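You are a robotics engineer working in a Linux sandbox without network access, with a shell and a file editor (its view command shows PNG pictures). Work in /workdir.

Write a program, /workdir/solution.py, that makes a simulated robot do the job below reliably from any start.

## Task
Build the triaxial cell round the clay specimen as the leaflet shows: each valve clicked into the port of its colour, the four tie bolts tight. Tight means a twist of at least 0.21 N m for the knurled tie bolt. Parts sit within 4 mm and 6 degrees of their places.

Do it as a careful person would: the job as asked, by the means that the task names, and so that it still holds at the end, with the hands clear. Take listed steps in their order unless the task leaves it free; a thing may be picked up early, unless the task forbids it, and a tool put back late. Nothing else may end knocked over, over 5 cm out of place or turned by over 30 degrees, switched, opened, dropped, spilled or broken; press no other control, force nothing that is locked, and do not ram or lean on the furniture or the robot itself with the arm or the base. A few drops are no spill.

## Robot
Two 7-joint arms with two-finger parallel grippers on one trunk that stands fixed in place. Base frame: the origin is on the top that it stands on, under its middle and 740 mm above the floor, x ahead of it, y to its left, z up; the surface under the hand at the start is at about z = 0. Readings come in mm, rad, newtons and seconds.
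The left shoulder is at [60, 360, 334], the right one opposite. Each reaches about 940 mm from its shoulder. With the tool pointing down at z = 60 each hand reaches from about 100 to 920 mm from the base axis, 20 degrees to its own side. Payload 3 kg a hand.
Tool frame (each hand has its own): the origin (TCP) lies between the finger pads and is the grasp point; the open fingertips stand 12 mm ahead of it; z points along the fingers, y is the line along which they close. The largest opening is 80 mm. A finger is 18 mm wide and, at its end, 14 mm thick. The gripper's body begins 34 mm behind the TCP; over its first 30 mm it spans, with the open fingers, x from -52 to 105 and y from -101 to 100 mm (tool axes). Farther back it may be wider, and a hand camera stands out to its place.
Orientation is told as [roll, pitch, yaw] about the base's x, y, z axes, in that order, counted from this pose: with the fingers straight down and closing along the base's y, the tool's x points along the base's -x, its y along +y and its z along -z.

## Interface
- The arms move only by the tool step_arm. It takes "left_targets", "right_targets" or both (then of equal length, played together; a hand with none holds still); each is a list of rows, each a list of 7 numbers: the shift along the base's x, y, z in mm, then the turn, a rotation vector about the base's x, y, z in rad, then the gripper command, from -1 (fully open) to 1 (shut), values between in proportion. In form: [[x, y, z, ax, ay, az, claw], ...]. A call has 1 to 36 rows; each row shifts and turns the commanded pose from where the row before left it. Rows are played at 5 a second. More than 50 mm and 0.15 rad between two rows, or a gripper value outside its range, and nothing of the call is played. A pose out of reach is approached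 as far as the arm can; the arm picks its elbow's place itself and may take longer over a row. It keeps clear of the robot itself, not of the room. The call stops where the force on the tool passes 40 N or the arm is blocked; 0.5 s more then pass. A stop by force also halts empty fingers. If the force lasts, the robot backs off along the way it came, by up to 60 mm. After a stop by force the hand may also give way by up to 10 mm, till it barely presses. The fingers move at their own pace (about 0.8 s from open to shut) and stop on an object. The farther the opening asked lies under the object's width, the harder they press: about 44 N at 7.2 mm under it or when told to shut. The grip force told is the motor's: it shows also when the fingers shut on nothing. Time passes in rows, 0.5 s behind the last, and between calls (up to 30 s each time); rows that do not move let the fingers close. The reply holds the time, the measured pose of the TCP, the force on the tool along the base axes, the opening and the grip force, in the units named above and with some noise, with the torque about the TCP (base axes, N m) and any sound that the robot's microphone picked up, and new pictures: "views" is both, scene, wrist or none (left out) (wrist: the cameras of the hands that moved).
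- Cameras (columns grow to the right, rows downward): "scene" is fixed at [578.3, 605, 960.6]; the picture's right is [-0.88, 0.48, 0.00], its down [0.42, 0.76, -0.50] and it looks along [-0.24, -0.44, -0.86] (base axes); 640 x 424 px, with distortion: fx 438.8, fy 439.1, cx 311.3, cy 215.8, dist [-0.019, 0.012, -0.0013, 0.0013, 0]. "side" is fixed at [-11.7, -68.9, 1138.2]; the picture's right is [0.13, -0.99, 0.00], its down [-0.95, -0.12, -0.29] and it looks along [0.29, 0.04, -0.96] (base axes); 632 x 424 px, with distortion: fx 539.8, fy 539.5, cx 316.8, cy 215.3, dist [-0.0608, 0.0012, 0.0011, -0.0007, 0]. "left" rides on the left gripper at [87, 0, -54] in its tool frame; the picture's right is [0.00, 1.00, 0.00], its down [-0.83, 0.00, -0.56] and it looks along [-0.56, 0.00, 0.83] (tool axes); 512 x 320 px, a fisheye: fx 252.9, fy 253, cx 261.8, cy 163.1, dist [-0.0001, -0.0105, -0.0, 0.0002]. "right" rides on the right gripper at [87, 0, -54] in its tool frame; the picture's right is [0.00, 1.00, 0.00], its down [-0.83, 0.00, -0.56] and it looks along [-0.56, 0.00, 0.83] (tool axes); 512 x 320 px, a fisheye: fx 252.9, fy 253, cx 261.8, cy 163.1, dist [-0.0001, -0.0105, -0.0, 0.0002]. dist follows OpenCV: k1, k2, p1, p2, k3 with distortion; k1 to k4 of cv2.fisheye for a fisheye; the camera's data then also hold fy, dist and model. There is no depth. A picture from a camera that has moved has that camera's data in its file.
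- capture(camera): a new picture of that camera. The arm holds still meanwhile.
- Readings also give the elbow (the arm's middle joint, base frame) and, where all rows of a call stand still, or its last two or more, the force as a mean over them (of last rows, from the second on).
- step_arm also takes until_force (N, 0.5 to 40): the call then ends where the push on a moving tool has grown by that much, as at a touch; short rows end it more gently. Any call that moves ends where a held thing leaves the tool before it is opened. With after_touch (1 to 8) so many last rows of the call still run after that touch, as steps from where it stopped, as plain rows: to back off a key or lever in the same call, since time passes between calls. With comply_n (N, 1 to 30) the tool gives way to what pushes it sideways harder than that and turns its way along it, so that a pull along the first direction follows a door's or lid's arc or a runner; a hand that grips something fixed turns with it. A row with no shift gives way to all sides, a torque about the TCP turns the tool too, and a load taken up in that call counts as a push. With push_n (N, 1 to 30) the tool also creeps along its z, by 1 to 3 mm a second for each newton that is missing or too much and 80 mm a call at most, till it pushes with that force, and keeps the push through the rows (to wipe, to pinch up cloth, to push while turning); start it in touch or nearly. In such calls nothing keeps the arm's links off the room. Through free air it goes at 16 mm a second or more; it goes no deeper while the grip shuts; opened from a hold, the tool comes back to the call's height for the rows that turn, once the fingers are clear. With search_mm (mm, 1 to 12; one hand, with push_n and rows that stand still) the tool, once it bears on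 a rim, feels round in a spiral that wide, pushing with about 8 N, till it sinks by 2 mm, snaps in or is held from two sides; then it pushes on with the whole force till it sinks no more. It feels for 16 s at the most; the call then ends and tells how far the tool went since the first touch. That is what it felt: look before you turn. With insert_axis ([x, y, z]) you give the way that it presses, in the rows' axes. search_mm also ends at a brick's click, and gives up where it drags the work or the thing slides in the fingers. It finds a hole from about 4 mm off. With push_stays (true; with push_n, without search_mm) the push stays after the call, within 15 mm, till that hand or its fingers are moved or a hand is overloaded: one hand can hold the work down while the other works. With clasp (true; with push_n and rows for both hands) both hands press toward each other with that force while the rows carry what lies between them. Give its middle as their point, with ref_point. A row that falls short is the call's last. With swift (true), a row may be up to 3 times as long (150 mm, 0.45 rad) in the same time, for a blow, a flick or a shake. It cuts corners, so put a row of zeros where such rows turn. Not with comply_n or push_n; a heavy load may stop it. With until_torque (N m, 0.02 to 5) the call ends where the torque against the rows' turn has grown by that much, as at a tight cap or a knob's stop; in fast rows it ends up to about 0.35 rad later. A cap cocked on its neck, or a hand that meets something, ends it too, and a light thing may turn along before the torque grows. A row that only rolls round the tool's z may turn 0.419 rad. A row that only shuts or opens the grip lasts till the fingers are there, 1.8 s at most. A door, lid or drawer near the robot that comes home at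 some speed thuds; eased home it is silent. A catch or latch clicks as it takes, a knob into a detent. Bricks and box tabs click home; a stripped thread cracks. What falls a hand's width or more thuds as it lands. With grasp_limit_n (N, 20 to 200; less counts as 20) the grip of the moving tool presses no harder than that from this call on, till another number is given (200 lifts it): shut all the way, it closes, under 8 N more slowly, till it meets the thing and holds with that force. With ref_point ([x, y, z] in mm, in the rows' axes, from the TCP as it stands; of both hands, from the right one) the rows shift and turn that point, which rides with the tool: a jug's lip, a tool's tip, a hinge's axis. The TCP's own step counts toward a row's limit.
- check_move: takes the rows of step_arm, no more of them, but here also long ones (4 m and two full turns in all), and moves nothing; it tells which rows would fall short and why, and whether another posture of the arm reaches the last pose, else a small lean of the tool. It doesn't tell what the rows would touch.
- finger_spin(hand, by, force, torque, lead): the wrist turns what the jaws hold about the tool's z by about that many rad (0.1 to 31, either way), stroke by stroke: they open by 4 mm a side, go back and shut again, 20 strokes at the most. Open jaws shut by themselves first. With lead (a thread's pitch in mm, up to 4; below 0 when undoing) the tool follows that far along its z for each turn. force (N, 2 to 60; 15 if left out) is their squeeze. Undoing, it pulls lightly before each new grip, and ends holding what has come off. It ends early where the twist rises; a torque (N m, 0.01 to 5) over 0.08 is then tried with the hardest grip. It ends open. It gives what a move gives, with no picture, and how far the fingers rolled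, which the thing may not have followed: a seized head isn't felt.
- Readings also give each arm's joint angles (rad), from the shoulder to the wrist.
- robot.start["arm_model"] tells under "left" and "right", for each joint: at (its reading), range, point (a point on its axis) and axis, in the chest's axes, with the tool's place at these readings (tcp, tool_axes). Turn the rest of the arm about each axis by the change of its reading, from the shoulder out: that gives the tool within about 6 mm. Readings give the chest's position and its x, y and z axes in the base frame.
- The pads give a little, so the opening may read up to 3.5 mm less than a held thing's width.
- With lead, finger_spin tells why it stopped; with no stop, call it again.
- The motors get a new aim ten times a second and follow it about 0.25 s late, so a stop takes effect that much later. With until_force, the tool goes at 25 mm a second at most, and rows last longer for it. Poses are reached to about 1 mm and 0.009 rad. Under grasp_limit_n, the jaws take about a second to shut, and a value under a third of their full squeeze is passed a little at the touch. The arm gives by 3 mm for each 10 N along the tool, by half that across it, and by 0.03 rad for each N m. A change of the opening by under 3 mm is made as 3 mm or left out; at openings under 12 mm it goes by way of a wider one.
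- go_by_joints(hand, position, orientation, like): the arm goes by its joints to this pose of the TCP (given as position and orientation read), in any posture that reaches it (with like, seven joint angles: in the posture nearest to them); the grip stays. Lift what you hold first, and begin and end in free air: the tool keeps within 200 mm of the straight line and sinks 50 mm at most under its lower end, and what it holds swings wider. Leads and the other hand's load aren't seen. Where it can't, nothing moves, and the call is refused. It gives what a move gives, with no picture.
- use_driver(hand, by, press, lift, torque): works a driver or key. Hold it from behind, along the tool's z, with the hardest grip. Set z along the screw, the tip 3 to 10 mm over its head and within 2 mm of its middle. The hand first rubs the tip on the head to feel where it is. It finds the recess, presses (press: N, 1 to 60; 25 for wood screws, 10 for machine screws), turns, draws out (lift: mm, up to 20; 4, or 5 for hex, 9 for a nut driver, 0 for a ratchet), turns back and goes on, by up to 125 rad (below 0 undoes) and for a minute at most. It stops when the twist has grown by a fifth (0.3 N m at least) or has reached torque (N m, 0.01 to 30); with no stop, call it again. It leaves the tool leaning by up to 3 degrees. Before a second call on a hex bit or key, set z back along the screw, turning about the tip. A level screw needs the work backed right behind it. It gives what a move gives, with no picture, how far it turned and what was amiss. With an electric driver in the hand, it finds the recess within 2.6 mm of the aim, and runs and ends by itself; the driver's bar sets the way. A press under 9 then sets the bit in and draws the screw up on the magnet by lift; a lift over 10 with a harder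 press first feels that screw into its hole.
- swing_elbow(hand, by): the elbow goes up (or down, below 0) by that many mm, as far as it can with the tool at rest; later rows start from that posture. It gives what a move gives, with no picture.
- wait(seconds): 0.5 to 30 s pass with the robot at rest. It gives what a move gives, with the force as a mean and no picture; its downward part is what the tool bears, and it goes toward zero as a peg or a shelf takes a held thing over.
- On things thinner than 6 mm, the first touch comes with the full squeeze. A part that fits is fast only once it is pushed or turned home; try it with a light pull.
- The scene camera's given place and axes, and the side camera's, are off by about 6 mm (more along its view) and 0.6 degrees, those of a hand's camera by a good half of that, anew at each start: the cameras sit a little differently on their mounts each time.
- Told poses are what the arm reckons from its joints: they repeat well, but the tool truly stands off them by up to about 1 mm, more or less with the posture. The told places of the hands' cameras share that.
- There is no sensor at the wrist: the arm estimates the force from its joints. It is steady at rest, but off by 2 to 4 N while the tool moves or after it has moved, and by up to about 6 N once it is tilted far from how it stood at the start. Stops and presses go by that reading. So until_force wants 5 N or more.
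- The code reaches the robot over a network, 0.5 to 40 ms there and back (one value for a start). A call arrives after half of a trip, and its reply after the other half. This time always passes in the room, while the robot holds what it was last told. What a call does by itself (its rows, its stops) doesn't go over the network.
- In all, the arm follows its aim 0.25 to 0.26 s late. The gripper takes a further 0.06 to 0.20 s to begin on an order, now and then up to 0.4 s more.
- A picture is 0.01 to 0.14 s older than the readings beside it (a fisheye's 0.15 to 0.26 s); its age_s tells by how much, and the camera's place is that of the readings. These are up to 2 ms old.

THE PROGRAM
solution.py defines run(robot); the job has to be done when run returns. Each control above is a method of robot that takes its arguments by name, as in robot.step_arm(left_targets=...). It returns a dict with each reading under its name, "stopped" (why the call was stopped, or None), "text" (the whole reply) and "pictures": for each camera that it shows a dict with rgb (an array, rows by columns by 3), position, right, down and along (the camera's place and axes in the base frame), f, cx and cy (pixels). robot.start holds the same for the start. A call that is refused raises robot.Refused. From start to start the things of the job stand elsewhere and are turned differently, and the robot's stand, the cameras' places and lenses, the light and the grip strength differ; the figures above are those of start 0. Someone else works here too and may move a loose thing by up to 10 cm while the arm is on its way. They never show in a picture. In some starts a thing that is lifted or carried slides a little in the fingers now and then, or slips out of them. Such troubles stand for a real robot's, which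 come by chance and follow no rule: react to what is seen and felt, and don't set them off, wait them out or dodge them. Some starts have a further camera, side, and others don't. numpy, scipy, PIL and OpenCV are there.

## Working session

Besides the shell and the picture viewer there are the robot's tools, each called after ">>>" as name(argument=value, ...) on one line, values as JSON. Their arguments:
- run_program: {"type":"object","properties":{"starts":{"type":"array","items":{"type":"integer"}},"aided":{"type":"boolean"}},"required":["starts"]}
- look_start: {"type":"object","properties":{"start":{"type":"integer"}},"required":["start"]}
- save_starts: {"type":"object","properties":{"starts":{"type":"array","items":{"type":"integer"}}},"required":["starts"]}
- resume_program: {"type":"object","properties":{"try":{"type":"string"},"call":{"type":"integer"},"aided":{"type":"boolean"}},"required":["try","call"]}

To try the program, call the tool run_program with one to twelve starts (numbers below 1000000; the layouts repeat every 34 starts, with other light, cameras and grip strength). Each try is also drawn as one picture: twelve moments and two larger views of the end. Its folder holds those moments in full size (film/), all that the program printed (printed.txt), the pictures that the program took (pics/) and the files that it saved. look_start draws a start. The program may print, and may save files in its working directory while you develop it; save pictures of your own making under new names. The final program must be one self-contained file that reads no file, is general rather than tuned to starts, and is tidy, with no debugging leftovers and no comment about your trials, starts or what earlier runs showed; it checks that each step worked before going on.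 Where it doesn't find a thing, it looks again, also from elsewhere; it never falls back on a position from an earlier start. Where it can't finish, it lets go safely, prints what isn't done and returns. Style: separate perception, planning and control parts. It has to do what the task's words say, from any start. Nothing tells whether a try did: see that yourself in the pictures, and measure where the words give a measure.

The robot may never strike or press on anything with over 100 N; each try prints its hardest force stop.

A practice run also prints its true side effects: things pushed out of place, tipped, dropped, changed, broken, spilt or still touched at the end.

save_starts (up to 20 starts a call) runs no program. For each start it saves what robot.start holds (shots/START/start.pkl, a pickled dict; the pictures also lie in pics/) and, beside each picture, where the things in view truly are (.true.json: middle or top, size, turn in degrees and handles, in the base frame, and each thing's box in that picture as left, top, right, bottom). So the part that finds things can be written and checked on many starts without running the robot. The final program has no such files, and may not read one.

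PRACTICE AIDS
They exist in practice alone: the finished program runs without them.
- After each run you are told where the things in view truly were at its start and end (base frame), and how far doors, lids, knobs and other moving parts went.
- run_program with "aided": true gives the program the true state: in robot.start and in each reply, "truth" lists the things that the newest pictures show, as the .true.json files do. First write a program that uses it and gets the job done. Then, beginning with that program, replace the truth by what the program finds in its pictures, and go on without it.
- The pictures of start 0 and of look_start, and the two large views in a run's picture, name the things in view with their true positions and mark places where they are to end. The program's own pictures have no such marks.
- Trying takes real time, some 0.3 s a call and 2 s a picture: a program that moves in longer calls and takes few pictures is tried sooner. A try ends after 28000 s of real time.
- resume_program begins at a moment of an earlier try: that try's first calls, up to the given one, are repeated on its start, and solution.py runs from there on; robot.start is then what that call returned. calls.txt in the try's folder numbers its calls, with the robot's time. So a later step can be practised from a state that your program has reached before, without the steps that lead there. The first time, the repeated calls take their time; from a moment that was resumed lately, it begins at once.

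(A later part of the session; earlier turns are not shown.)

```bash
cd /workdir; sed -n 25,68p src/j_job.py; cat src/k_steps.py
```

```text
    def best_for_either(self, options, name):
        """The best plan of either arm for grasping a part, with the other arm parked; or None."""
        plans = []
        for arm, opening in itertools.product(self.arms, sorted({option.note.opening for option in options})):
            group = [option for option in options if option.note.opening == opening]
            plans += self.plans(arm, group, [name], opening, other_q=self.parked[self.rig.other(arm).hand])[:1]
        return min(plans, key=lambda plan: plan.cost, default=None)

    @contextmanager
    def shunning(self, arm, posture):
        """A posture in which the arm fails is shunned from then on."""
        try:
            yield
        except Trouble:
            if arm.holds or not arm.load:
                arm.shunned.append(posture)
            raise

    def travel(self, arm, posture):
        with self.shunning(arm, posture):
            self.rig.travel(arm, posture)

    def go(self, arm, options, **how):
        """Takes the arm to the entry of the best option, and returns that option."""
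        plans = self.plans(arm, options, **how)
        if not plans:
            raise Trouble(f"the {arm.hand} hand has no room")
        self.travel(arm, plans[0].entry)
        return plans[0].option

    def enter(self, plan):
        """Clears the other arm away, and brings the plan's arm to its entry."""
        arm = self.rig.arms[plan.hand]
        self.park(self.rig.other(arm))
        arm.set_opening(plan.option.note.opening)
        self.travel(arm, plan.entry)
        return arm

    def park(self, arm):
        if arm.hand not in self.parked:
            self.go(arm, parking_options(arm.chain.side))
            self.parked[arm.hand] = arm.q
        self.rig.travel(arm, self.parked[arm.hand])
# Where each stacked part's underside comes to rest, and the height that it must clear to get there.
SEATS = {"ring": (22.0, 44), "stone 1": (44.0, 44), "specimen": (50.4, 50.4), "stone 2": (126.4, 126.4),
         "cap": (132.8, 132.8), "chamber": (27.0, 154), "plate": (161.0, 167)}
PLATE_TOP = SEATS["plate"][0] + PLATE_FACE
BUSH_TOP = 207.0
VALVE_SEAT = 12.0
THREAD_START, NEARLY_HOME, THREAD_END = 19.3, 12.7, 11.5
LEAD = 1.25 / (2 * np.pi)
FIRST_TURN, LAST_PULL, AT_ONCE = 1.2, 0.7, 0.6
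PISTON_SEAT = 148.5
ANVIL_SOCKET = 11.5
PATIENCE = 6000.0


class Builder(Workshop):
    """The steps of the leaflet."""

    def __init__(self, robot):
        super().__init__(robot)
        self.snug = set()
        self.attempt = 0

    # ---- setting a part on the cell ----

    def refit(self, view, name):
        """The pose of a part of the cell, brought up to date if there is a view."""
        if view:
            self.locate(view, self.landmark)
            if self.landmark == "plate":
                base = measure([self.of(view, "base")], "base", self.things["base"], vec(1, 1, 0, 0, 0, 0.01), reach=3)
                if base.quality > 0.7 and base.seen > 60:
                    self.things["base"] = base.pose
        return self.things[name]

    def seat_on(self, name, height, point=(0, 0, 0)):
        """A seat is a function from a view, or None, to a point and the direction up from it."""
        return lambda view: (vec(self.refit(view, name)(point)[:2], height), EZ)

    def bring(self, arm, seat, lift):
        """Carries the load to that high above its seat, and returns the tool pose that sets it there."""
        self.park(self.rig.other(arm))
        beneath = [name for name in ["base"] + self.fitted if kind_of(name) not in ("valve", "bolt")]
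        twist = FIRST_TURN if kind_of(arm.load) == "bolt" else 0.0
        for _ in range(3):
            yaw = self.things["base"].yaw if arm.load == "plate" else None
            options = setting_options(arm.held, seat(None)[0], lift, yaw, twist)
            planned = self.go(arm, options, without=beneath, load=False).way[-2]
            tool = self.aim(arm, planned, seat)
            change = planned.twist_to(tool)
            if norm(change[:3]) < 12 and norm(change[3:]) < 0.2:
                return tool
        raise Trouble(f"the {arm.load} does not come to its place")

    def aim(self, arm, tool, seat):
        """Corrects a tool pose for setting the load on its seat, by a picture of both."""
        view = self.rig.look(arm)
        self.check_load(arm, view)
        point, axis = seat(view)
        return aligned(tool, arm.held, point, axis, self.things["base"].yaw if arm.load == "plate" else None)

    def hover(self, arm, seat, depth):
        """Brings the load to just above what lies depth above its seat; returns the seated tool pose."""
        first = self.bring(arm, seat, depth + 35)
        self.approach(arm, first, first.R @ arm.held.axis, depth + 8)
        tool = self.aim(arm, first, seat)
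        if norm(tool.p - first.p) > 12:
            raise Trouble(f"the {arm.load} or its place has moved")
        return tool

    def dab(self, arm, tool, sink, pivot=0.0):
        """Dabs round an opening with the load's end until that sinks in; returns how far off it went in.

        At the tool pose the end is thought to be level with the opening's rim.  Once in, it sinks
        freely by sink.  With a pivot, the load is not shifted but swung about a point that far up it.
        """
        end, up = tool(arm.held.p), tool.R @ arm.held.axis
        axes = np.array([np.cross(tool.R[:, 1], up), tool.R[:, 1], up])
        spread = vec(0.7 + norm(arm.held.p) / 250, 1.2 if pivot else 0.7) * (1 + self.attempt / 3)
        rim, touches = -0.5, []
        for _ in range(25):
            offset = likeliest_spot([t[:2] for t in touches if t[2] > rim - sink / 2], spread) @ axes[:2]
            trial = swung(tool, end + pivot * up, end, offset) if pivot else tool.shifted(offset)
            above = trial.shifted((rim + (3 if touches else 4.5)) * up)
            if pivot:
                arm.glide(above, 40)
            arm.settle(above, 0.5, pivot)
            self.lower(arm, trial.shifted((rim - sink - 1) * up), along=pivot)
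            touch = axes @ (arm.pose(arm.held.p) - end)
            if touch[2] < rim - sink / 2:
                return touch[:2] @ axes[:2]
            rim = max(rim, touch[2])
            touches.append(touch)
            arm.glide(arm.pose.shifted((rim + 3 - touch[2]) * up), 20)
        raise Trouble(f"the {arm.load} does not find its way in")

    def thread(self, arm, seat, depth, sink):
        """Feeds the load's end into an opening that lies depth above its seat; returns the seated tool pose."""
        tool = self.hover(arm, seat, depth)
        return tool.shifted(self.dab(arm, tool.shifted(depth * tool.R @ arm.held.axis), sink))

    def gauge(self, arm, tool, doubt, along=0.0):
        """Learns by a touch how far a rod hangs out of the fingers; returns by how much more than was thought.

        At the tool pose its end is thought, to within doubt, to rest on a face.
        """
        arm.glide(tool.shifted(doubt * EZ), 30)
        more = self.lower(arm, tool, 7, beyond=doubt, along=along) + 0.5
        if more < 2 - doubt:
            raise Trouble(f"the {arm.load} meets nothing beside its hole")
        arm.held = arm.held.shifted(-more * arm.held.axis)
        arm.glide(arm.pose.shifted(4 * EZ), 20)
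        return more

    def start_rod(self, arm, seat, depth, sink):
        """Starts a long rod into its hole in the plate and stands it straight; returns the seated tool pose.

        Where its end goes in tells how it hangs in the fingers.
        """
        tool = self.hover(arm, seat, depth + 6)
        point, up, closing = tool(arm.held.p), tool.R @ arm.held.axis, tool.R[:, 1]
        inward = heading(bearing(self.things["plate"].p - point))
        tool = tool.shifted(self.gauge(arm, tool.shifted(depth * up + 11 * inward), 14) * up)
        offset = 0.8 * self.dab(arm, tool.shifted(depth * up), sink)
        aside = closing * dot(offset, closing)
        arm.held = tool.inverse() * swung(tool * arm.held, tool.p, point, aside - offset)
        tool = aligned(tool, arm.held, point + aside, up)
        arm.settle(tool.shifted(dot(arm.pose.p - tool.p, up) * up))
        return tool

    def press(self, arm, tool, most, is_home):
        """Pushes the load down by short steps until it is home or the push has grown by most; tells which."""
        unloaded = arm.force[2]
        for _ in range(14):
            if is_home() or arm.force[2] - unloaded > most or arm.shift(vec(0.6 * (tool.p - arm.pose.p)[:2], -1.8, 0, 0, 0), 10):
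                break
        return is_home()

    def release(self, arm, height):
        """Lets go of a part that is fitted at that height."""
        name, pose = arm.load, self.let_go(arm)
        self.things[name] = Pose.flat(vec(pose.p[:2], height), pose.yaw)
        self.fitted.append(name)
        self.leave(arm)

    def inspect(self, name, arm, allowed):
        """Makes sure that a part sits on the cell's axis; if not, it counts as not fitted.

        The first look is taken by the arm that has just set it there, if there is one.
        """
        view = arm and self.rig.look(arm)
        for yaw in (0.0, 2.1, None):
            if view:
                if name != "plate":
                    self.refit(view, name)
                fit = measure_around([self.of(view, name)], name, self.things[name])
                if fit.quality > look_of(name).least - 0.05:
                    break
            if yaw is None:
                self.fitted.remove(name)
                self.lost[name] = self.things[name]
                raise Trouble(f"the {name} is not on the cell")
            view = self.view_from(self.things[name].p, 260, yaw)
        self.things[name] = fit.pose
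        marks = BOLT_HOLES if name == "plate" else np.zeros((1, 3))
        off = cdist(fit.pose(marks)[:, :2], self.things["base"](marks)[:, :2]).min(1).max()
        if off > min(allowed + 0.5 * self.attempt, 3.5):
            self.fitted.remove(name)
            raise Trouble(f"the {name} sits {off:.1f} mm off")

    # ---- the steps ----

    def fit_valve(self, name):
        if name in self.fitted:
            return
        arm = self.take(name)
        self.rig.sounds.clear()
        tool = self.thread(arm, self.seat_on("base", VALVE_SEAT, PORTS[VALVES.index(name)]), DECK + 0.6 - VALVE_SEAT, 2.9)
        if not self.press(arm, tool, 29, lambda: any("snap" in sound for sound in self.rig.sounds)):
            raise Trouble(f"the {name} does not click")
        self.release(arm, VALVE_SEAT)

    def fit_valves(self):
        """Fits the valves, each time the one that is easiest to grasp."""
        failures = {name: 0 for name in VALVES if name not in self.fitted}
        while failures:
            plans = {name: self.best_for_either(grasps(name, self.things[name]), name)
                     for name in failures if name in self.things}
            name = min(failures, key=lambda name: 100 * failures[name] + (plans[name].cost if plans.get(name) else 50))
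            try:
                self.persist(self.fit_valve, name, attempts=3)
                del failures[name]
            except Trouble:
                failures[name] += 1
                self.empty_hands()
                if failures[name] == 3:
                    raise

    def stack(self, name):
        arm = None
        if name not in self.fitted:
            arm = self.take(name)
            height, clears = SEATS[name]
            let_go_at = SPIGOT_TOP + 0.7 if name == "ring" else height
            tool = self.hover(arm, self.seat_on("chamber" if name == "plate" else "base", let_go_at), clears - let_go_at)
            for level in sorted({clears - let_go_at + 3.5, 12 if name == "chamber" else 3.5}, reverse=True):
                if self.lower(arm, tool.shifted(level * EZ), 8 if level > 4 else 6, speed=25 if name == "chamber" else 8) > 3:
                    raise Trouble(f"something is in the way of the {name}")
                arm.settle(tool.shifted(level * EZ), 0.5)
            if self.lower(arm, tool, beyond=0 if name == "ring" else 1.5) > 2.5:
                raise Trouble(f"the {name} does not go down to its seat")
            self.release(arm, height)
        self.inspect(name, arm, 3.0 if name == "ring" else 2.0)

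    def bolt_seat(self, name):
        """The line from a bolt's threaded hole in the base through the plate's hole above it."""
        def seat(view):
            above = self.refit(view, "plate")(BOLT_HOLES + PLATE_FACE * EZ)
            thread = self.things["base"](BOLT_HOLES[BOLTS.index(name)] + THREAD_START * EZ)
            return thread, unit(above[norm(above - thread).argmin()] - thread)
        return seat

    def catch_thread(self, arm, tool):
        """Feels for the base's hole with a bolt that runs through the plate, and gives it a first turn.

        At the tool pose its end is thought to be at the hole's mouth.
        """
        end, up, pivot = tool(arm.held.p), tool.R @ arm.held.axis, PLATE_TOP - 5 - DECK
        beside = swung(tool, end + pivot * up, end, 3.5 * tool.R[:, 1])
        tool = tool.shifted(self.gauge(arm, beside, 7, pivot) * up)
        self.dab(arm, tool, DECK - THREAD_START - 0.3, pivot)
        arm.shift(vec(-up, 0, 0, 0), 10)
        arm.roll(FIRST_TURN, 0.3)

    def insert_bolt(self, name):
        """Feeds a bolt through the plate and starts it in its thread, which a light pull proves."""
        if name in self.fitted:
            return
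        arm = self.take(name)
        depth = PLATE_TOP - THREAD_START
        tool = self.start_rod(arm, self.bolt_seat(name), depth, 8.0)
        up = tool.R @ arm.held.axis
        for height in np.linspace(depth - 10, 10, 4)[1:]:
            if self.lower(arm, tool.shifted(height * up), 10, speed=25, along=depth - height) > 3:
                raise Trouble(f"the {name} sticks in the plate")
        try:
            self.catch_thread(arm, tool.shifted((DECK - THREAD_START) * up))
        except Trouble as trouble:
            print(f"Trouble: {trouble}.")
        if not arm.is_held_down():
            arm.glide(tool.shifted(10 * up), 20)
            raise Trouble(f"the {name} has not caught its thread")
        arm.way_out = WayOut(arm.pose.p + HOVER * EZ, EZ)
        self.release(arm, THREAD_START - FIRST_TURN * LEAD)

    def head_of(self, name, view=None):
        """Where a bolt in the cell is to be gripped."""
        foot, up = self.bolt_seat(name)(view)
        return vec((foot + up * (PLATE_TOP - THREAD_START))[:2], self.things[name].p[2] + GRIPS["bolt"].height)

    def sink(self, name, by):
        """Notes that a bolt has gone down by that much."""
        bolt = self.things[name]
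        self.things[name] = bolt.shifted(-min(by, bolt.p[2] - THREAD_END) * EZ)

    def strokes(self, name, angles):
        """Grips a bolt's head again and again; yields the arm and the angle that it may turn by each time."""
        grip, head = GRIPS["bolt"], self.head_of(name)
        plan = self.best_for_either(winding_options(head, angles), name)
        if plan is None:
            raise Trouble(f"no hand has room to turn the {name}")
        arm = self.enter(plan)
        aimed = plan.option.way[-2].shifted(self.head_of(name, self.rig.look(arm)) - head)

        def tool():
            return Pose(vec(aimed.p[:2], self.things[name].p[2] + grip.height), aimed.R)

        self.approach(arm, tool(), guarded=22)
        arm.way_out = WayOut(plan.option.way[-1].p, EZ)
        for _ in range(int(7 * np.pi / plan.option.note.angle) + 9):
            self.grasp(arm, name, Pose(tool().p - grip.height * EZ), grip)
            arm.load = None
            yield arm, plan.option.note.angle
            arm.set_opening(grip.release)
            arm.roll(-arm.rolled_since(aimed))
            arm.settle(tool())
        raise Trouble(f"the {name} turns and turns without getting tight")

    def take_hand_off(self, arm):
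        arm.set_opening(arm.grip.release)
        self.leave(arm)

    def run_down(self, name):
        """Screws a bolt nearly home."""
        for arm, stroke in self.strokes(name, (4.4, 3.2, 2.0)):
            to_go = (self.things[name].p[2] - NEARLY_HOME) / LEAD
            stroke = np.clip(to_go, 0.3, stroke)
            arm.shift(vec(0, 0, -0.7, 0, 0, 0), 10)
            if arm.roll(stroke):
                raise Trouble(f"the {name} does not turn")
            self.sink(name, stroke * LEAD)
            if to_go - stroke < 0.3:
                return self.take_hand_off(arm)

    def draw_tight(self, name):
        """Turns a bolt until it resists two new grips at once, so that the fingers slip on it.

        That takes well over the twist asked for.  Returns the angle that it turned without resisting.
        """
        given, firm = 0.0, 0
        for arm, stroke in self.strokes(name, (2.0,) if name in self.snug else (3.8, 2.6, 2.0)):
            turned, resisted = arm.wind(stroke - LAST_PULL, 0.12)
            if resisted:
                arm.roll(LAST_PULL, 0.12)
            self.sink(name, turned * LEAD)
            given, firm = given + turned, firm + 1 if resisted and turned < AT_ONCE else 0
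            if firm == 2:
                self.snug.add(name)
                self.take_hand_off(arm)
                return given

    def tighten(self):
        """Runs the bolts down and draws them tight crosswise, round by round, until none gives any more."""
        for name in BOLTS:
            self.persist(self.run_down, name, attempts=4)
        for _ in range(5):
            if max([self.persist(self.draw_tight, name, attempts=4) for name in BOLTS]) < 2 * AT_ONCE:
                return
        print("The bolts still gave a little in the last round.")

    def fit_piston(self, name):
        """Pushes the piston through the bush, in which it rubs, down into the cap's recess."""
        if name in self.fitted:
            return
        arm = self.take(name)
        tool = self.start_rod(arm, self.seat_on("plate", PISTON_SEAT), BUSH_TOP - PISTON_SEAT, 5.0)
        for height in (38, 20, 9):
            if arm.shift(vec(arm.way_to(tool.shifted(height * EZ), BUSH_TOP - PISTON_SEAT - height - 20), 0, 0, 0), 15):
                raise Trouble("the piston sticks in the bush")
        self.lower(arm, tool, 6, beyond=6, speed=5)
        for _ in range(2):
            if arm.pose.p[2] > tool.p[2] + 1:
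                arm.shift(vec(0, 0, tool.p[2] - arm.pose.p[2], 0, 0, 0), 5)
        if arm.pose.p[2] > tool.p[2] + 3:
            raise Trouble("the piston does not reach the cap's recess")
        self.release(arm, (arm.pose * arm.held).p[2])

    def fit_anvil(self, name):
        arm = None
        if name not in self.fitted:
            arm = self.take(name)
            height = self.things["piston"].p[2] + TURNED["piston"][0][2] - ANVIL_SOCKET
            tool = self.thread(arm, self.seat_on("plate", height), ANVIL_SOCKET, 5.5)
            self.press(arm, tool, 12, lambda: arm.pose.p[2] < tool.p[2] + 1.8)
            if arm.pose.p[2] > tool.p[2] + 3:
                raise Trouble("the anvil does not go down on the piston")
            self.release(arm, height)
        self.inspect(name, arm, 3.0)

    # ---- the whole ----

    def persist(self, step, *arguments, attempts=6):
        """Does a step; after a trouble it puts things right and tries again."""
        for self.attempt in range(attempts):
            try:
                if self.attempt:
                    self.recover()
                return step(*arguments)
            except Trouble as trouble:
                print(f"Trouble: {trouble}.")
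                if self.attempt == attempts - 1 or self.rig.reply["clock"] > PATIENCE:
                    raise

    def empty_hands(self):
        """Gets the hands out of the work, and puts down on the table what they hold."""
        self.lost.clear()
        self.recover()
        for arm in self.arms:
            if arm.load:
                self.set_aside(arm)

    def stand_back(self):
        self.empty_hands()
        for arm in self.arms:
            self.park(arm)

    def steps(self):
        """The leaflet's steps in their order, each with its title."""
        def tried(step, *arguments):
            return lambda: self.persist(step, *arguments)

        return [("finding the parts", tried(self.get_bearings)), ("valves", self.fit_valves),
                *[(name, tried(self.stack, name)) for name in SEATS],
                *[(name, tried(self.insert_bolt, name)) for name in BOLTS], ("tightening", self.tighten),
                ("piston", tried(self.fit_piston, "piston")), ("anvil", tried(self.fit_anvil, "anvil"))]


def run(robot):
    job = Builder(robot)
    steps = job.steps()
    try:
        while steps:
            steps[0][1]()
            steps.pop(0)
        print("The cell is built.")
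    except Exception as error:
        print(f"Stopped: {error}. Not done:", ", ".join(title for title, _ in steps))
    try:
        job.persist(job.stand_back, attempts=3)
    except Trouble:
        print("The arms could not be taken back to their places of rest.")
```

```bash
cd /workdir; cat src/d2_looks.py src/d3_find.py
```

```text
# ============================================================================
# Perception: what the parts look like
# ============================================================================

def outline(x, y, z):
    corners = [vec(x[i], y[j], z) for i, j in ((0, 0), (1, 0), (1, 1), (0, 1))]
    return list(zip(corners, corners[1:] + corners[:1]))


def box_edges(solid):
    (x, y, z) = np.array([solid.pose.p - solid.half, solid.pose.p + solid.half]).T
    return outline(x, y, z[0]) + outline(x, y, z[1])


def grid(x, y, z):
    return np.array(list(itertools.product(*map(np.atleast_1d, (x, y, z)))), float)


def trace(rims, lines, spacing):
    """Points along level circles (radius, centre) and straight lines, with their directions."""
    points, tangents = [np.zeros((0, 3))], [np.zeros((0, 3))]
    for radius, centre in rims:
        spokes = circle(1, 0, int(np.clip(2 * np.pi * radius / spacing, 10, 120)))
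        points.append(radius * spokes + (centre if np.ndim(centre) else centre * EZ))
        tangents.append(np.cross(EZ, spokes))
    for a, b in lines:
        a, b = vec(a), vec(b)
        count = int(np.clip(norm(b - a) / spacing, 3, 50))
        points.append(np.linspace(a, b, count + 2)[1:-1])
        tangents.append(np.tile(unit(b - a), (count, 1)))
    return np.vstack(points), np.vstack(tangents)


# A way for a part to lie, turned by up to swing either way, and the clues that give it away.
# A clue is (paint, points) that have that paint, ("not " + paint, points), or
# ("edge", points, directions).  The search goes through them in their order.
Rest = namedtuple("Rest", "pose swing clues")


class Look:
    """A part's edges, for measuring its pose, and its rests, the usual one first, for searching."""

    def __init__(self, rests, rims=(), walls=(), lines=(), least=0.55):
        self.rests, self.rims, self.walls, self.lines, self.least = rests, list(rims), walls, list(lines), least

    def edges(self, eye, spacing):
        """Edge points and directions as seen from a point in the part's frame."""
        lines = list(self.lines)
        for radius, bottom, top in self.walls:
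            if norm(eye[:2]) > 1.5 * radius:
                for side in (1, -1):
                    foot = radius * heading(bearing(eye) + side * np.arccos(radius / norm(eye[:2])))
                    lines.append((foot + bottom * EZ, foot + top * EZ))
        return trace(self.rims, lines, spacing)


def edge_clue(rims=(), lines=(), spacing=8):
    return ("edge", *trace(rims, lines, spacing))


def upright(clues, height=0.0, swing=0.0):
    return Rest(Pose(height * EZ), swing, clues)


def on_its_side(kind, clues=(), slope=0.0):
    sections = TURNED[kind]
    radius, bottom, top = sections[-1]
    sides = [(vec(0, s * r, a), vec(0, s * r, b)) for r, a, b in sections for s in (1, -1)]
    edges = edge_clue(lines=sides + [(vec(0, -radius, top), vec(0, radius, top))], spacing=max(top / 12, 4))
    R = turn(EY * (np.pi / 2 - slope))
    return Rest(Pose(radius * EZ - bottom * R[2, 2] * EZ - top / 2 * R[0, 2] * EX, R), np.pi, [*clues, edges])


def on_its_head(kind, clues=()):
    radius, bottom, top = TURNED[kind][-1]
    return Rest(Pose(top * EZ, turn(EY * np.pi)), 0.0, [*clues, edge_clue([(radius, bottom)], spacing=4)])


def painted(paint, radius, bottom, top):
    """Clues to a section of a round part that lies on its side."""
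    along = np.linspace(bottom, top, 5)[[2, 1, 3]]
    return [(paint, grid(0, (0, -0.6 * radius, 0.6 * radius), along)),
            ("not " + paint, np.vstack([grid(0, (-radius - 7, radius + 7), along[1:]), grid(0, (-6, 6), top + 7)]))]


def valve_look(colour):
    head, beside = painted(colour, *TURNED["valve"][-1])
    body = ("yellow", grid(0, (-4, 4), (16, 22, 28)))
    lying = on_its_side("valve", [head, body, (beside[0], np.vstack([beside[1], grid(0, 0, (2, 6))]))], np.radians(5))
    upended = on_its_head("valve", [(colour, circle(8.5, 36, 8)), ("yellow", circle(6, 13, 6)), (beside[0], circle(22, 40, 8))])
    return Look([lying, upended], [(8, 47), (9.8, 45), (9.8, 32), (8, 11.8), (2.5, 0)], [(4, 3, 12), (8, 12, 32), (9.8, 32, 45)])


def block_look(kind, holes, patches):
    edges = box_edges(SHAPES[kind][0])
    return Look([upright([("wood", patches), edge_clue(lines=edges[4:], spacing=15)], swing=np.pi / 2)], holes, lines=edges)


def leaflet_look():
    sides = [LEAFLET_FACE([a, b]) for a, b in outline((0, 297), (-210, 210), 0)]
    margin = LEAFLET_FACE(np.vstack([grid(8, (0, -100, 100), 0), grid((12, 90), (-203, 203), 0)]))
    beside = np.vstack([grid(-14, (0, -100, 100, -200, 200), 0), LEAFLET_FACE(grid((12, 60), (-230, 230), 0))])
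    clues = [("paper", margin), ("not paper", beside), edge_clue(lines=sides[3:], spacing=25),
             edge_clue(lines=sides[::2], spacing=20)]
    return Look([upright(clues, swing=0.6)], lines=sides, least=0.45)


def base_look():
    deck = box_edges(SHAPES["base"][0])
    discs = [(13.7, p + 0.6 * EZ) for p in PORTS]
    holes = [(4.1, p + DECK * EZ) for p in BOLT_HOLES]
    clues = [(colour, p + circle(10, 0, 6)) for colour, p in zip(COLOURS, PORTS)]
    clues += [edge_clue(discs + holes), edge_clue(lines=deck[4:], spacing=15)]
    return Look([upright(clues, swing=np.pi)], discs + holes + [(4.2, p + 0.5 * EZ) for p in PORTS], lines=deck)


def plate_look():
    face = box_edges(SHAPES["plate"][0])[4:]
    holes = [(4.6, p + PLATE_FACE * EZ) for p in BOLT_HOLES]
    clues = [("blue", circle(38, PLATE_FACE, 8)), ("not blue", circle(8, 40, 4)),
             edge_clue(lines=face, spacing=12), edge_clue(holes + [(16, 46)])]
    return Look([upright(clues, swing=np.pi)], holes + [(16, 46), (7.1, 46), (16, PLATE_FACE)], [(16, PLATE_FACE, 46)], face)


def make_looks():
    ring = [("red", circle(43, 3, 16)), ("not red", circle(31, 3, 8)), edge_clue([(46.5, 3), (39.5, 3)])]
    stone = [("cream", circle(12, 6, 6)), ("not cream", circle(28, 6, 8)), edge_clue([(19, 6.4)], spacing=5)]
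    specimen = [("brown", circle(12, 70, 6)), ("brown", circle(12, 8, 6)), edge_clue([(19, 76)], spacing=5)]
    cap = [edge_clue([(19, 21)], spacing=6), edge_clue([(8.85, 21)], spacing=4), ("grey", circle(13, 21, 6))]
    chamber = [edge_clue([(46, z)], spacing=12) for z in (115.7, 25, 140)]
    bolt = [("yellow", circle(8, 185, 6)), edge_clue([(14, 191)], spacing=4)]
    anvil = [("dark", circle(7, 16, 6)), ("not dark", circle(28, 11, 8))]
    return {
        "base": base_look(),
        "plate": plate_look(),
        "leaflet": leaflet_look(),
        "tray": block_look("tray", [], grid((0, -10, 115, -115), (40, -40), 8)),
        "valve stand": block_look("valve stand", [(4.8, p) for p in grid((-57, -19, 19, 57), 0, 22)],
                                  grid((0, -78, 78), (13, -13), 22)),
        "bolt rack": block_look("bolt rack", [], grid((0, -115, 115, 60, -60), (20, -20), 50)),
        **{f"valve {colour}": valve_look(colour) for colour in COLOURS},
        "ring": Look([upright(ring, 17), upright(ring)], [(46.5, 4.7), (39.9, 4.7)]),
        "stone": Look([upright(stone, 17), upright(stone)], [(19, 6.4), (19, 0)]),
        "specimen": Look([upright(specimen), on_its_side("specimen", painted("brown", 19, 0, 76))],
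                         [(19, 76), (19, 0)], [(19, 0, 76)]),
        "cap": Look([upright(cap), on_its_head("cap", cap[2:]), on_its_side("cap")],
                    [(19, 21), (8.85, 21), (19, 0)], [(19, 0, 21)]),
        "chamber": Look([upright(chamber)], [(46, z) for z in (0, 25, 35.5, 105.7, 115.7, 140)], [(46, 0, 140)], least=0.4),
        "bolt": Look([upright(bolt, 6), on_its_side("bolt", painted("yellow", 13, 174, 191), 0.06)],
                     [(13.55, 191), (13.55, 177), (7.9, 168)], [(13.55, 177, 191), (3.9, 0, 167)]),
        "piston": Look([upright([edge_clue([(5.5, 114.5)], spacing=2)], 6), on_its_side("piston")],
                       [(4.5, 115), (6, 113.5)], [(6, 3, 113)]),
        "anvil": Look([upright(anvil + [edge_clue([(12.5, 20)], spacing=4)]), on_its_head("anvil", anvil),
                       on_its_side("anvil", painted("dark", 13, 0, 22))],
                      [(13, 0), (13, 19.5), (10.5, 22)], [(13, 0, 19.5)]),
    }


LOOKS = make_looks()


def look_of(name):
    return LOOKS.get(name) or LOOKS.get(kind_of(name))


# ============================================================================
# Perception: searching and measuring
# ============================================================================

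def clue_values(views, clue, p, R):
    """How well a clue holds, from 0 to 1, for a part at positions p and rotations R."""
    name, points = clue[:2]
    places = points @ np.swapaxes(R, -1, -2) + p[:, None]
    middles = places.mean(1)
    worth = np.array([v.sees(middles) / norm(middles - v.camera.p) ** 7 for v in views])
    worth = worth / (worth.max(0) + 1e-40) if len(views) > 1 else np.ones((1, len(p)))
    total, weight = np.zeros(places.shape[:2]), np.full(places.shape[:2], 1e-3)
    for view, share in zip(views, worth):
        use = np.flatnonzero(share > 0.12)
        pixels = view.pixels(places[use])
        if name == "edge":
            dx, dy = np.moveaxis(unit(view.pixels(places[use] + clue[2] @ np.swapaxes(R[use], -1, -2)) - pixels), -1, 0)
            value = dot(view.sample(view.layer("grain"), pixels), np.stack([dy * dy - dx * dx, -2 * dx * dy], -1))
        else:
            value = view.sample(view.layer(name.split()[-1]), pixels)
            value = 1 - value if name.startswith("not") else value
        seen = view.sees(places[use], pixels) * share[use, None]
        total[use] += value * seen
        weight[use] += seen
    counted = weight > 0.01
    return (total / weight).sum(1) / np.maximum(counted.sum(1), 0.6 * len(points))


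def best_of(scores, count):
    """The indices of the best scores, with no leaning among those that are much alike."""
    return np.argsort(np.random.default_rng(0).uniform(0, 0.01, len(scores)) - scores)[:count]


def search(views, rest, centre, reach, count=3):
    """The likeliest poses of a part that rests so within reach (x, y) of centre, with their scores."""
    step = np.clip(1.7 * min(v.mm_per_pixel(centre) for v in views), 1.5, 3.0)
    p = grid(*(np.arange(c - r, c + r, step) for c, r in zip(centre, np.broadcast_to(reach, 2))), 0)
    R = np.broadcast_to(rest.pose.R, (len(p), 3, 3))
    if rest.swing:
        paint, points = rest.clues[0][:2]
        anchor = rest.pose(points[0] if paint != "edge" else points[len(points) // 4])
        paint = "edgy" if paint == "edge" else paint
        spots = p[clue_values(views, (paint, anchor[None] * EZ), p, np.broadcast_to(np.eye(3), R.shape)) > 0.4]
        spots = spots[::len(spots) // 12000 + 1]
        size = max(norm(rest.pose(clue[1]) - anchor).max() for clue in rest.clues)
        yaws = turn(np.outer(np.arange(-rest.swing, rest.swing, np.clip(1.5 * step / size, 0.04, 0.15)), EZ))
        p = (spots[:, None] + yaws @ (rest.pose.p - anchor * vec(1, 1, 0))).reshape(-1, 3)
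        R = np.tile(yaws @ rest.pose.R, (len(spots), 1, 1))
    else:
        p = p + rest.pose.p
    score = np.zeros(len(p))
    for clue, keep in zip(rest.clues, [20000, 8000] + [4000] * len(rest.clues)):
        for first in range(0, len(p), 20000):
            part = slice(first, first + 20000)
            score[part] += clue_values(views, clue, p[part], R[part]) / len(rest.clues)
        best = best_of(score, keep)
        p, R, score = p[best], R[best], score[best]
    found, best = [], np.argsort(-score)
    p, R, score = p[best], R[best], score[best]
    while len(p) and len(found) < count:
        found.append((score[0], Pose(p[0], R[0])))
        apart = norm(p - p[0]) > 12
        p, R, score = p[apart], R[apart], score[apart]
    return found


Matches = namedtuple("Matches", "view points normals pixels strength")
Measure = namedtuple("Measure", "pose quality seen")


def match_edges(view, name, pose, reach):
    """The picture's edges that lie within reach pixels of the part's visible edges."""
    eye = pose.inverse()(view.camera.p)
    points, tangents = look_of(name).edges(eye, 3 * view.mm_per_pixel(pose.p))
    places = pose(points)
    pixels = view.pixels(places)
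    along = view.pixels(pose(points + tangents)) - pixels
    normals = unit(along)[:, ::-1] * [1, -1]
    shown = view.sees(places, pixels + 2 * normals) & view.sees(places, pixels - 2 * normals)
    for solid in opaque(name):
        shown &= solid.first_hit(eye, points - eye, -0.5) > 1
    points, pixels, normals, along = points[shown], pixels[shown], normals[shown], unit(along[shown])
    offsets = np.arange(-reach - 1, reach + 1.1, 0.5)
    lines = pixels[:, None] + offsets[:, None] * normals[:, None]
    profile = sum(view.sample(view.layer("contrast"), lines + k * along[:, None]) for k in (-1, 0, 1)) / 3
    slope = norm(profile[:, 2:] - profile[:, :-2])
    before, at, after = slope[:, :-2], slope[:, 1:-1], slope[:, 2:]
    peaks = ((at >= before) & (at > after)) * np.sqrt(at) * np.exp(-(offsets[2:-2] / reach) ** 2)
    row, best = np.arange(len(points)), peaks.argmax(1)
    before, at, after = before[row, best], at[row, best], after[row, best]
    shift = offsets[2:-2][best] + np.clip(0.25 * (after - before) / (2 * at - before - after + 1e-9), -0.25, 0.25)
    strength = ramp(at, 0.008, 0.04) * (peaks[row, best] > 0)
    return Matches(view, points, normals, pixels + shift[:, None] * normals, strength)


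def misfit(matches, pose, camera=None):
    return dot(matches.view.pixels(pose(matches.points), camera) - matches.pixels, matches.normals)


def solve(residuals, strength, start, spread, scale):
    """Robust least squares for unknowns that are thought to lie within spread of nought."""
    x, free = start.copy(), np.flatnonzero(spread)
    for _ in range(4):
        r = residuals(x)
        J = np.stack([(residuals(x + 1e-4 * np.eye(len(x))[k]) - r) / 1e-4 for k in free], -1)
        weight = strength / (1 + (r / scale) ** 2) ** 2
        prior = 1 / spread[free] ** 2
        x[free] -= np.linalg.solve(J.T @ (J * weight[:, None]) + np.diag(prior), J.T @ (weight * r) + prior * x[free])
    return x


ON_TABLE = vec(20, 20, 0, 0, 0, 0.3)


def measure(views, name, guess, spread=ON_TABLE, frame=None, reach=4.0):
    """Fits a part's edges to the pictures.

    spread tells how far it may have shifted along and turned about the axes of frame.
    The quality is the share of its visible edges that the pictures bear out.
    """
    frame = frame or Pose(guess.p)
    held = frame.inverse() * guess

    def posed(x):
        return frame * Pose(x[:3], turn(x[3:])) * held

    x = np.zeros(6)
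    for window in [w for w in (9.0, 6.0, 4.0, 3.0, 2.0, 1.5) if w <= reach]:
        found = [match_edges(v, name, posed(x), window) for v in views]
        strength = np.concatenate([m.strength for m in found])
        if len(strength) < 8:
            return Measure(guess, 0.0, len(strength))
        x = solve(lambda x: np.concatenate([misfit(m, posed(x)) for m in found]), strength, x, spread, window / 2)
    off = np.concatenate([misfit(m, posed(x)) for m in found])
    return Measure(posed(x), np.mean(strength * ramp(np.abs(off), 1.4, 0.7)), len(off))


def measure_around(views, name, guess):
    """Measures a part that rests on the table, from several starts round the guess if need be."""
    best = measure(views, name, guess, reach=6)
    for shift in np.vstack([circle(4, 0, 6), circle(8, 0, 8)]):
        if best.quality > 0.65:
            break
        fit = measure(views, name, guess.shifted(shift), reach=6)
        if fit.quality > best.quality + 0.08:
            best = fit
    return best


def measure_held(view, name, held):
    """A part's pose in the hand that took the picture, where it may have slid or swung."""
    tool = view.tool
    # How a long rod hangs does not show well, and is left to be felt.
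    hangs = kind_of(name) in ("bolt", "piston") and held.axis[2] < -0.9
    turns = vec(0.003, 0 if hangs else 0.1, 0.1 if name == "plate" else 0.003)
    best = measure([view], name, tool * held, vec(0.15 if hangs else 1, 0.3, 0.15, turns), tool)
    doubtful = best.quality < look_of(name).least + 0.1 or norm(best.pose.p - tool(held.p)) > 2.5
    for x, z, swing in itertools.product((0, -4, 4), (0, 4, 8, 12, -4), (0, -0.15, 0.15)) if doubtful and not hangs else ():
        fit = measure([view], name, tool * Pose([x, 0, z], turn(EY * swing)) * held, vec(3, 0.3, 4, turns), tool, 6)
        if fit.quality > best.quality + 0.03 and fit.seen > 0.95 * best.seen:
            best = fit
    return best._replace(pose=tool.inverse() * best.pose)


def calibrate(views, base):
    """Corrects a hand camera's mount by pictures of the base from several sides."""
    eye = views[0].eye
    spread = vec(4, 4, 4, 0.006, 0.006, 0.006, 20, 20, 0.3)
    x = vec(Pose().twist_to(eye.correction), 0, 0, 0)

    def posed(x):
        return Pose().nudged(x[:6]), base.nudged(vec(x[6:8], 0, 0, 0, x[8]))

    def residuals(x):
        correction, pose = posed(x)
        return np.concatenate([misfit(m, pose, m.view.told * correction) for m in found])

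    own = []
    for view in views:
        rough = search([view], LOOKS["base"].rests[0], base(PORTS[0]), 15, count=1)
        own.append(measure([view], "base", rough[0][1] if rough else base, vec(9, 9, 5, 0.01, 0.01, 0.05)))
    found = [match_edges(v, "base", m.pose, 1.5) for v, m in zip(views, own) if m.quality > 0.5]
    if len(found) < 3:
        return None
    strength = np.concatenate([m.strength for m in found])
    for scale in (30, 5, 1.5, 0.7):
        x = solve(residuals, strength, x, spread, scale)
    (eye.correction, pose), eye.calibrated = posed(x), True
    return Measure(pose, np.mean(strength * ramp(np.abs(residuals(x)), 1.4, 0.7)), len(strength))
```

```bash
cd /workdir; cat src/d4_stock.py; cat tmp/drop.py; cat dev/hooks.py; cat dev/off2.py; cat tmp/x.py
```

```text
# Larger things come first, so that what they cover is not taken for a smaller one.
STOCK = ["leaflet", "base", "plate", "tray", "bolt rack", "valve stand", "ring", "stone 1", "stone 2", "specimen",
         *BOLTS, *VALVES, "chamber", "anvil", "cap"]
FLAT_THINGS = ["base", "plate", "tray", "valve stand", "bolt rack"]
TABLE_MIDDLE, TABLE_REACH = vec(330, 0, 0), (390, 700)


def nearest_rest(name, pose):
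    """The way of resting that is most like that pose."""
    return min(look_of(name).rests[::-1], key=lambda rest: abs(rest.pose.axis[2] - pose.axis[2]))


def resting_as(name, pose):
    """The way of resting that is most like that pose, at its height."""
    rest = nearest_rest(name, pose)
    return rest._replace(pose=Pose(vec(rest.pose.p[:2], pose.p[2]), rest.pose.R))


def hiding_places(name, things, centre, reach):
    """Trials for a part that may have fallen over, and may lie on top of a flat thing."""
    rests = look_of(name).rests
    trials = [(rest, centre, reach) for rest in rests]
    for flat in FLAT_THINGS:
        if flat in things and flat != name and norm((things[flat].p - centre)[:2]) < np.max(reach) + 120:
            top = SHAPES[flat][0].at(things[flat])
            extent = np.abs(top.pose.R) @ top.half
            trials += [(rest._replace(pose=rest.pose.shifted((top.pose.p + extent) * EZ)), top.pose.p, extent[:2])
                       for rest in rests]
    return trials


def find(views, name, things, trials, ruled_out=()):
    """Searches the pictures for a part by trials (rest, centre, reach); returns its pose or None."""
    look = look_of(name)
    taken = [*ruled_out, *(pose.p for other, pose in things.items() if other != name and look_of(other) is look)]
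    best, most = None, look.least
    for rest, middle, extent in trials:
        for score, pose in search(views, rest, middle, extent, count=4):
            if score + 1 > 2 * most and all(norm(pose.p - p) > 15 for p in taken):
                fit = measure(views, name, pose)
                merit = (score + fit.quality * min(fit.seen / 40, 1)) / 2
                if merit > most:
                    best, most = fit.pose, merit
    return best and measure_around(views, name, best).pose


def settled(name, pose):
    """The rest on the table that a part comes to when it is let go at that pose."""
    rest = nearest_rest(name, pose).pose
    middle = SHAPES[kind_of(name)][0].pose.p
    yaw = bearing(pose.axis) if abs(rest.axis[2]) < 0.8 else pose.yaw - rest.yaw
    turned = Pose.flat([0, 0, 0], yaw) * rest
    return turned.shifted((pose(middle) - turned(middle)) * [1, 1, 0])


def take_stock(views):
    """The poses of all things that the pictures of the table show."""
    things = {}
    for name in STOCK:
        pose = find(views, name, things, [(look_of(name).rests[0], TABLE_MIDDLE, TABLE_REACH)])
        if pose:
            things[name] = pose
            views = [view.behind(solids_of({name: pose})) for view in views]
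    bolts = [things[name].p for name in BOLTS if name in things]
    if "bolt rack" in things and bolts:
        holes = things["bolt rack"](RACK_HOLES)
        things["piston"] = LOOKS["piston"].rests[0].pose.shifted(holes[cdist(holes, bolts).min(1).argmax()])
    return things


LIMIT['clock']=2300
def _drop(j,name,tilt,rng):
    if name not in j.things: j.persist(j.seek,name,attempts=2)
    was=j.things[name]
    arm=j.persist(j.take,name,attempts=4); log('TOOK',name,arm.held.p,arm.held.axis)
    v=j.rig.look(arm); j.check_load(arm,v)
    j.park(j.rig.other(arm))
    spots=free_spots(j.rig.room(arm),Pose.tool(vec(was.p[:2],300),arm.pose.yaw+np.pi),name,arm.held,arm.carried(arm.grip.release,load=False))
    opts=[]
    for o in sorted(spots,key=lambda o:o.cost)[:40]:
        t=o.way[0].shifted(65*EZ); t=t.nudged(vec(0,0,0,tilt*heading(rng.uniform(0,6.3)))); opts.append(standing(o.cost,t))
    j.go(arm,opts); arm.set_opening(arm.grip.release); arm.rest(1); arm.set_opening(0); log('DROPPED',name)
    j.persist(j.recover,attempts=2)
def _go(robot):
    j=Builder(robot); j.persist(j.get_bearings); rng=np.random.default_rng(int(abs(j.things['base'].p[0])))
    for name,tilt in PLAN:
        try: _drop(j,name,tilt,rng)
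        except Trouble as t:
            log('FAILED',name,t)
            try: j.persist(j.empty_hands,attempts=2)
            except Trouble: return
_run=_go
PLAN=[('anvil',0.3),('anvil',0.7),('anvil',0.7),('anvil',0.9),('cap',0.5),('cap',0.9),('cap',1.1),('cap',0.9),('specimen',0.4),('specimen',0.4),('stone 2',0.3),('stone 2',0.3),('ring',0.2),('ring',0.2),('piston',0.2),('piston',0.2),('plate',0.1),('chamber',0.1),('chamber',0.1)]
# ---- development hooks (not part of the final file) ----
import pickle,time,re,traceback,sys
np.set_printoptions(precision=2,suppress=True,linewidth=170)
LOG=open('log.txt','w'); SHOTS=[]; G={}
def log(*a):
    print(f"[{G['rig'].reply.get('clock',0):6.1f}]" if 'rig' in G else '',*a,file=LOG,flush=True)
def print(*a,**k): __import__('builtins').print(*a,**k) if k else log('>>',*a)
_look=Rig.look
def _look2(s,arm):
    cap=s.robot.capture; box={}
    class P:
        def __getattr__(_,k): return getattr(real,k)
        def capture(_,**k): box['r']=cap(**k); return box['r']
    real=s.robot; s.robot=P()
    try: v=_look(s,arm)
    finally: s.robot=real
    r=box['r']; v.truth=r.get('truth'); v.index=len(SHOTS)
    SHOTS.append(dict(cam=arm.hand,tag=sys._getframe(1).f_code.co_name,pic=r['pictures'][arm.hand],truth=r.get('truth'),state={k:x for k,x in s.reply.items() if k not in('pictures','text','arm_model','truth')},
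       things={n:(p.p,p.R) for n,p in s.things.items()},loads={h:(a.load,a.held.p,a.held.R) for h,a in s.arms.items() if a.load},corr=(arm.eye.correction.p,arm.eye.correction.R),white=arm.eye.white,calibrated=arm.eye.calibrated))
    return v
Rig.look=_look2
_rinit=Rig.__init__
def _rinit2(s,robot): _rinit(s,robot); G['rig']=s
Rig.__init__=_rinit2
def dump(robot):
    pickle.dump(SHOTS,open('shots.pkl','wb')); pickle.dump({k:v for k,v in G.get('start',robot.start).items() if k!='pictures'},open('start.pkl','wb'))
    rig=G['rig']; pickle.dump(dict(things={n:(p.p,p.R) for n,p in rig.things.items()},eyes={h:(a.eye.correction.p,a.eye.correction.R,a.eye.white) for h,a in rig.arms.items()}),open('end.pkl','wb'))
_run=run
def run(robot):
    t=time.time()
    try: _run(robot)
    except (Exception,Budget): log(traceback.format_exc())
    try:
        T={}
        for cam in('scene','side','left','right'):
            try: r=robot.capture(camera=cam)
            except Exception: continue
            for x in r.get('truth') or []: T[x['name'],tuple(x['centre'])]=x
        pickle.dump(list(T.values()),open('truth_end.pkl','wb'))
    finally: log('real',round(time.time()-t),'cpu',round(time.process_time())); dump(robot)
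NAMES={'cell base':'base','porous stone':'stone','clay specimen':'specimen','specimen top cap':'cap','seal ring':'ring','clear chamber':'chamber','top plate':'plate','loading piston':'piston','piston anvil':'anvil','knurled tie bolt':'bolt',**{f'{c} valve':f'valve {c}' for c in COLOURS}}
def terr(n,pose,T):
    if not T: return ''
    k=n if n in NAMES.values() else kind_of(n)
    mid=vec(0,-24,22) if n=='base' else vec(0,0,23) if n=='plate' else vec(0,0,TURNED[kind_of(n)][-1][2]/2) if kind_of(n) in TURNED else vec(0,0,0)
    c=[(pose(mid)-t['centre'],t) for t in T if NAMES.get(t['name'])==k]
    if not c: return 'no truth'
    e,t=min(c,key=lambda x:norm(x[0]))
    return f"err {e.round(1)} tilt {np.degrees(angle_between(pose.axis,EZ)):.1f}/{t['tilt']}"+(f" yaw {np.degrees(wrap(pose.yaw-np.radians(t['yaw']),np.pi/2)):.1f}" if n in('base','plate') else '')
def extra(l):
    s=' | '.join(x for x in l['text'].split('\n') if x.strip() and not x.startswith(('head pan','left_','right_','chest','clock','left joints','right joints')))
    return re.sub(r'stops so far: [^|]*','',s).replace('stopped in row','@').replace("the force on the tool changed by as much as was asked; the commanded pose now lies on the row's line, as far along as the tool got",'touch')[:300]
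def state(a):
    l=a.rig.reply; h=a.hand
    return f"{h[0].upper()} p={l[h+'_position']} F={l[h+'_wrist_force']} Tz={l[h+'_ft_torque'][2]} w={l[h+'_width']} g={l[h+'_gripper_force']}"
_call=Arm.call
def _call2(s,control,**k):
    try: r=_call(s,control,**k)
    except Trouble as t: log('   refused',t); raise
    e=extra(r).strip(' |')
    if e or any(x in k for x in('until_force','until_torque','push_n','grasp_limit_n')): log('   ',control,{a:b for a,b in k.items() if not a.endswith('targets') and a not in('like','position','orientation','hand')},state(s),e)
    return r
Arm.call=_call2
def traced(cls,name,after=None):
    f=getattr(cls,name)
    def g(s,*a,**k):
        if not after: log('==',name,*[x for x in a if isinstance(x,(str,int,float))])
        r=f(s,*a,**k)
        if after: log('  ',name,after(s,r,*a,**k))
        return r
    g.title=name; setattr(cls,name,g)
_measure=measure
def measure(views,name,guess,*a,**k):
    r=_measure(views,name,guess,*a,**k); who=sys._getframe(1).f_code.co_name
    if who not in('find','calibrate','measure_held','measure_around'): log('   measure',who,name,f'#{views[0].index} q{r.quality:.2f} n{r.seen} moved',(r.pose.p-guess.p).round(1),terr(name,r.pose,views[0].truth))
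    return r
_ma=measure_around
def measure_around(views,name,guess):
    r=_ma(views,name,guess)
    if len(views)<12: log('   around',name,f'#{views[0].index} q{r.quality:.2f} n{r.seen} moved',(r.pose.p-guess.p).round(1),terr(name,r.pose,views[0].truth))
    return r
_mh=measure_held
def measure_held(view,name,held):
    r=_mh(view,name,held); log('   held',name,f'#{view.index} q{r.quality:.2f} n{r.seen} moved',held.twist_to(r.pose)*vec(1,1,1,57,57,57),terr(name,view.tool*r.pose,view.truth),'before',terr(name,view.tool*held,view.truth)); return r
_find=find
def find(views,name,*a,**k):
    r=_find(views,name,*a,**k)
    if len(views)<12 or r is None: log('   find',name,r and r.p,r and terr(name,r,views[0].truth))
    return r
traced(Workshop,'calibrate',lambda s,f,arm:f"{arm.hand} q{f.quality:.2f} {f.pose.p} {np.degrees(f.pose.yaw):.2f} {arm.eye.correction.p} {np.degrees(rotvec_of(arm.eye.correction.R))}")
traced(Workshop,'best_for_either',lambda s,p,*a,**k: p and f"{p.hand} cost {p.cost:.1f} own {p.option.cost:.1f}")
# snapshots for resuming
SNAPS=[]
def freeze(x):
    if isinstance(x,Pose): return ('Pose',x.p,x.R)
    if isinstance(x,(Grip,WayOut)): return (type(x).__name__,*map(freeze,x))
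    if isinstance(x,dict): return {k:freeze(v) for k,v in x.items()}
    if isinstance(x,list): return [freeze(v) for v in x]
    return x
def thaw(x):
    if isinstance(x,tuple) and x and isinstance(x[0],str): return globals()[x[0]](*map(thaw,x[1:]))
    if isinstance(x,dict): return {k:thaw(v) for k,v in x.items()}
    if isinstance(x,list): return [thaw(v) for v in x]
    return x
def snapshot(j,title):
    SNAPS.append(freeze(dict(clock=j.rig.reply.get('clock',0),title=title,things=j.things,job={k:v for k,v in vars(j).items() if k not in('rig','things','arms')},
      arms={a.hand:dict(arm={k:v for k,v in vars(a).items() if k not in('rig','robot','chain','eye','hand')},eye=dict(vars(a.eye),mounts=a.eye.mounts[-3:])) for a in j.arms})))
    pickle.dump(SNAPS,open('snaps.pkl','wb'))
def restore(j,s):
    s=thaw(s); j.things.update(s['things']); vars(j).update(s['job'])
    for a in j.arms: vars(a).update(s['arms'][a.hand]['arm']); vars(a.eye).update(s['arms'][a.hand]['eye'])
_persist=Builder.persist
def _persist2(j,step,*a,**k):
    snapshot(j,' '.join([getattr(step,'title',step.__name__),*map(str,a)]))
    try: return _persist(j,step,*a,**k)
    except Trouble: raise
    except Exception: log(traceback.format_exc()); raise
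Builder.persist=_persist2
class Resumed:
    def __init__(s,robot,d):
        s._r=robot; s.start={**pickle.load(open(d+'/start.pkl','rb')),**robot.start,'pictures':{}}
    def __getattr__(s,k): return getattr(s._r,k)
def resume(pattern,clock,first,prepare=None):
    global _run
    import glob
    d=sorted(glob.glob('/workdir/runs/'+pattern))[-1]
    def go(robot):
        j=Builder(Resumed(robot,d)); G['start']=j.rig.robot.start
        if prepare: prepare(j,d)
        else: restore(j,[s for s in pickle.load(open(d+'/snaps.pkl','rb')) if abs(s['clock']-clock)<0.06][-1])
        if callable(first): return first(j)
        steps=j.steps(); steps=steps[[t for t,_ in steps].index(first):]
        for t,s in steps: s()
        log('all done'); j.stand_back()
    _run=go
class Budget(BaseException): pass
LIMIT=dict(clock=2900,real=5400); T0=time.time()
_call3=Arm.call
def _call4(s,control,**k):
    if s.rig.reply.get('clock',0)>LIMIT['clock'] or time.time()-T0>LIMIT['real']: raise Budget('out of budget')
    return _call3(s,control,**k)
Arm.call=_call4
from off import *
def P(t): return Pose(*t)
class Run:
    def __init__(s,pat):
        s.d=d=sorted(glob.glob('/workdir/runs/'+pat))[-1]
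        s.S=pickle.load(open(d+'/shots.pkl','rb')); s.st=pickle.load(open(d+'/start.pkl','rb')); e=pickle.load(open(d+'/end.pkl','rb'))
        s.things={n:P(t) for n,t in e['things'].items()}
        s.chains={h:Chain(s.st,h) for h in('left','right')}; s.eyes={h:Eye() for h in s.chains}
        for x in s.S: s.eyes[x['cam']].note(s.tool(x),x['pic'])
        for h,y in s.eyes.items(): y.correction=P(e['eyes'][h][:2]); y.white=e['eyes'][h][2]; y.calibrated=True
        s.fixed=MAST+robot_solids(s.chains['left'])+robot_solids(s.chains['right'])
    def tool(s,x,h=None):
        z=x['state']; h=h or x['cam']; return Pose(z[h+'_position'],Rotation.from_euler('xyz',z[h+'_orientation']).as_matrix()@TOOL_DOWN)
    def view(s,i):
        x=s.S[i]; h=x['cam']; z=x['state']; v=View(x['pic'],s.eyes[h],z[h+'_width'],arm_spheres(s.chains,z,h)).behind(s.fixed)
        v.truth=x['truth']; v.things={n:P(t) for n,t in x['things'].items()}; v.loads={h:(l[0],Pose(l[1],l[2])) for h,l in x['loads'].items()}; v.hand=h; v.i=i; return v
    def truth(s,idx):
        T={}
        for i in idx:
            for t in s.S[i]['truth'] or []: T[(t['name'],tuple(t['centre']))]=t
        return list(T.values())
traced(Workshop,'calibrate',lambda s,f,arm:f"{arm.hand} q{f.quality:.2f} {f.pose.p} {np.degrees(f.pose.yaw):.2f} {arm.eye.correction.p} {np.degrees(rotvec_of(arm.eye.correction.R))}")
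traced(Workshop,'best_for_either',lambda s,p,o,n: (n,p and f"{p.hand} cost {p.cost:.1f} own {p.option.cost:.1f}"))
for n in('fit_valve','set_aside','stack','hand_over','insert_bolt','run_down','draw_tight','fit_piston','fit_anvil','seek','recover','shove'): traced(Builder,n)
traced(Builder,'draw_tight',lambda s,r,*a,**k:f'angle {r:.2f} z {s.things[a[0]].p[2]:.1f} '+str([(t['centre'],t['yaw']) for t in s.rig.reply.get('truth') or [] if t['name'].startswith('knur')]))
traced(Builder,'lower',lambda s,r,arm,tool,*a,**k:f'short {r:.1f} end off {(arm.pose(arm.held.p)-tool(arm.held.p)).round(1)} end {arm.pose(arm.held.p).round(1)}')
traced(Builder,'dab',lambda s,r,*a,**k:f'in at {r}')
traced(Arm,'is_held_down',lambda s,r:r)
traced(Arm,'wind',lambda a,r,*x:f'{r[0]:.2f} {r[1]} '+str([(t['centre'][2],t['yaw']) for t in a.rig.reply.get('truth') or [] if t['name'].startswith('knur')]))
traced(Builder,'press',lambda s,r,arm,tool,*a:f'{r} {state(arm)} short {arm.pose.p[2]-tool.p[2]:.1f}')
traced(Builder,'inspect',lambda s,r,n,view,*a:f'{n} ok')
traced(Builder,'gauge',lambda s,r,arm,*a:f'{r:.1f} held {arm.held.p}')
```

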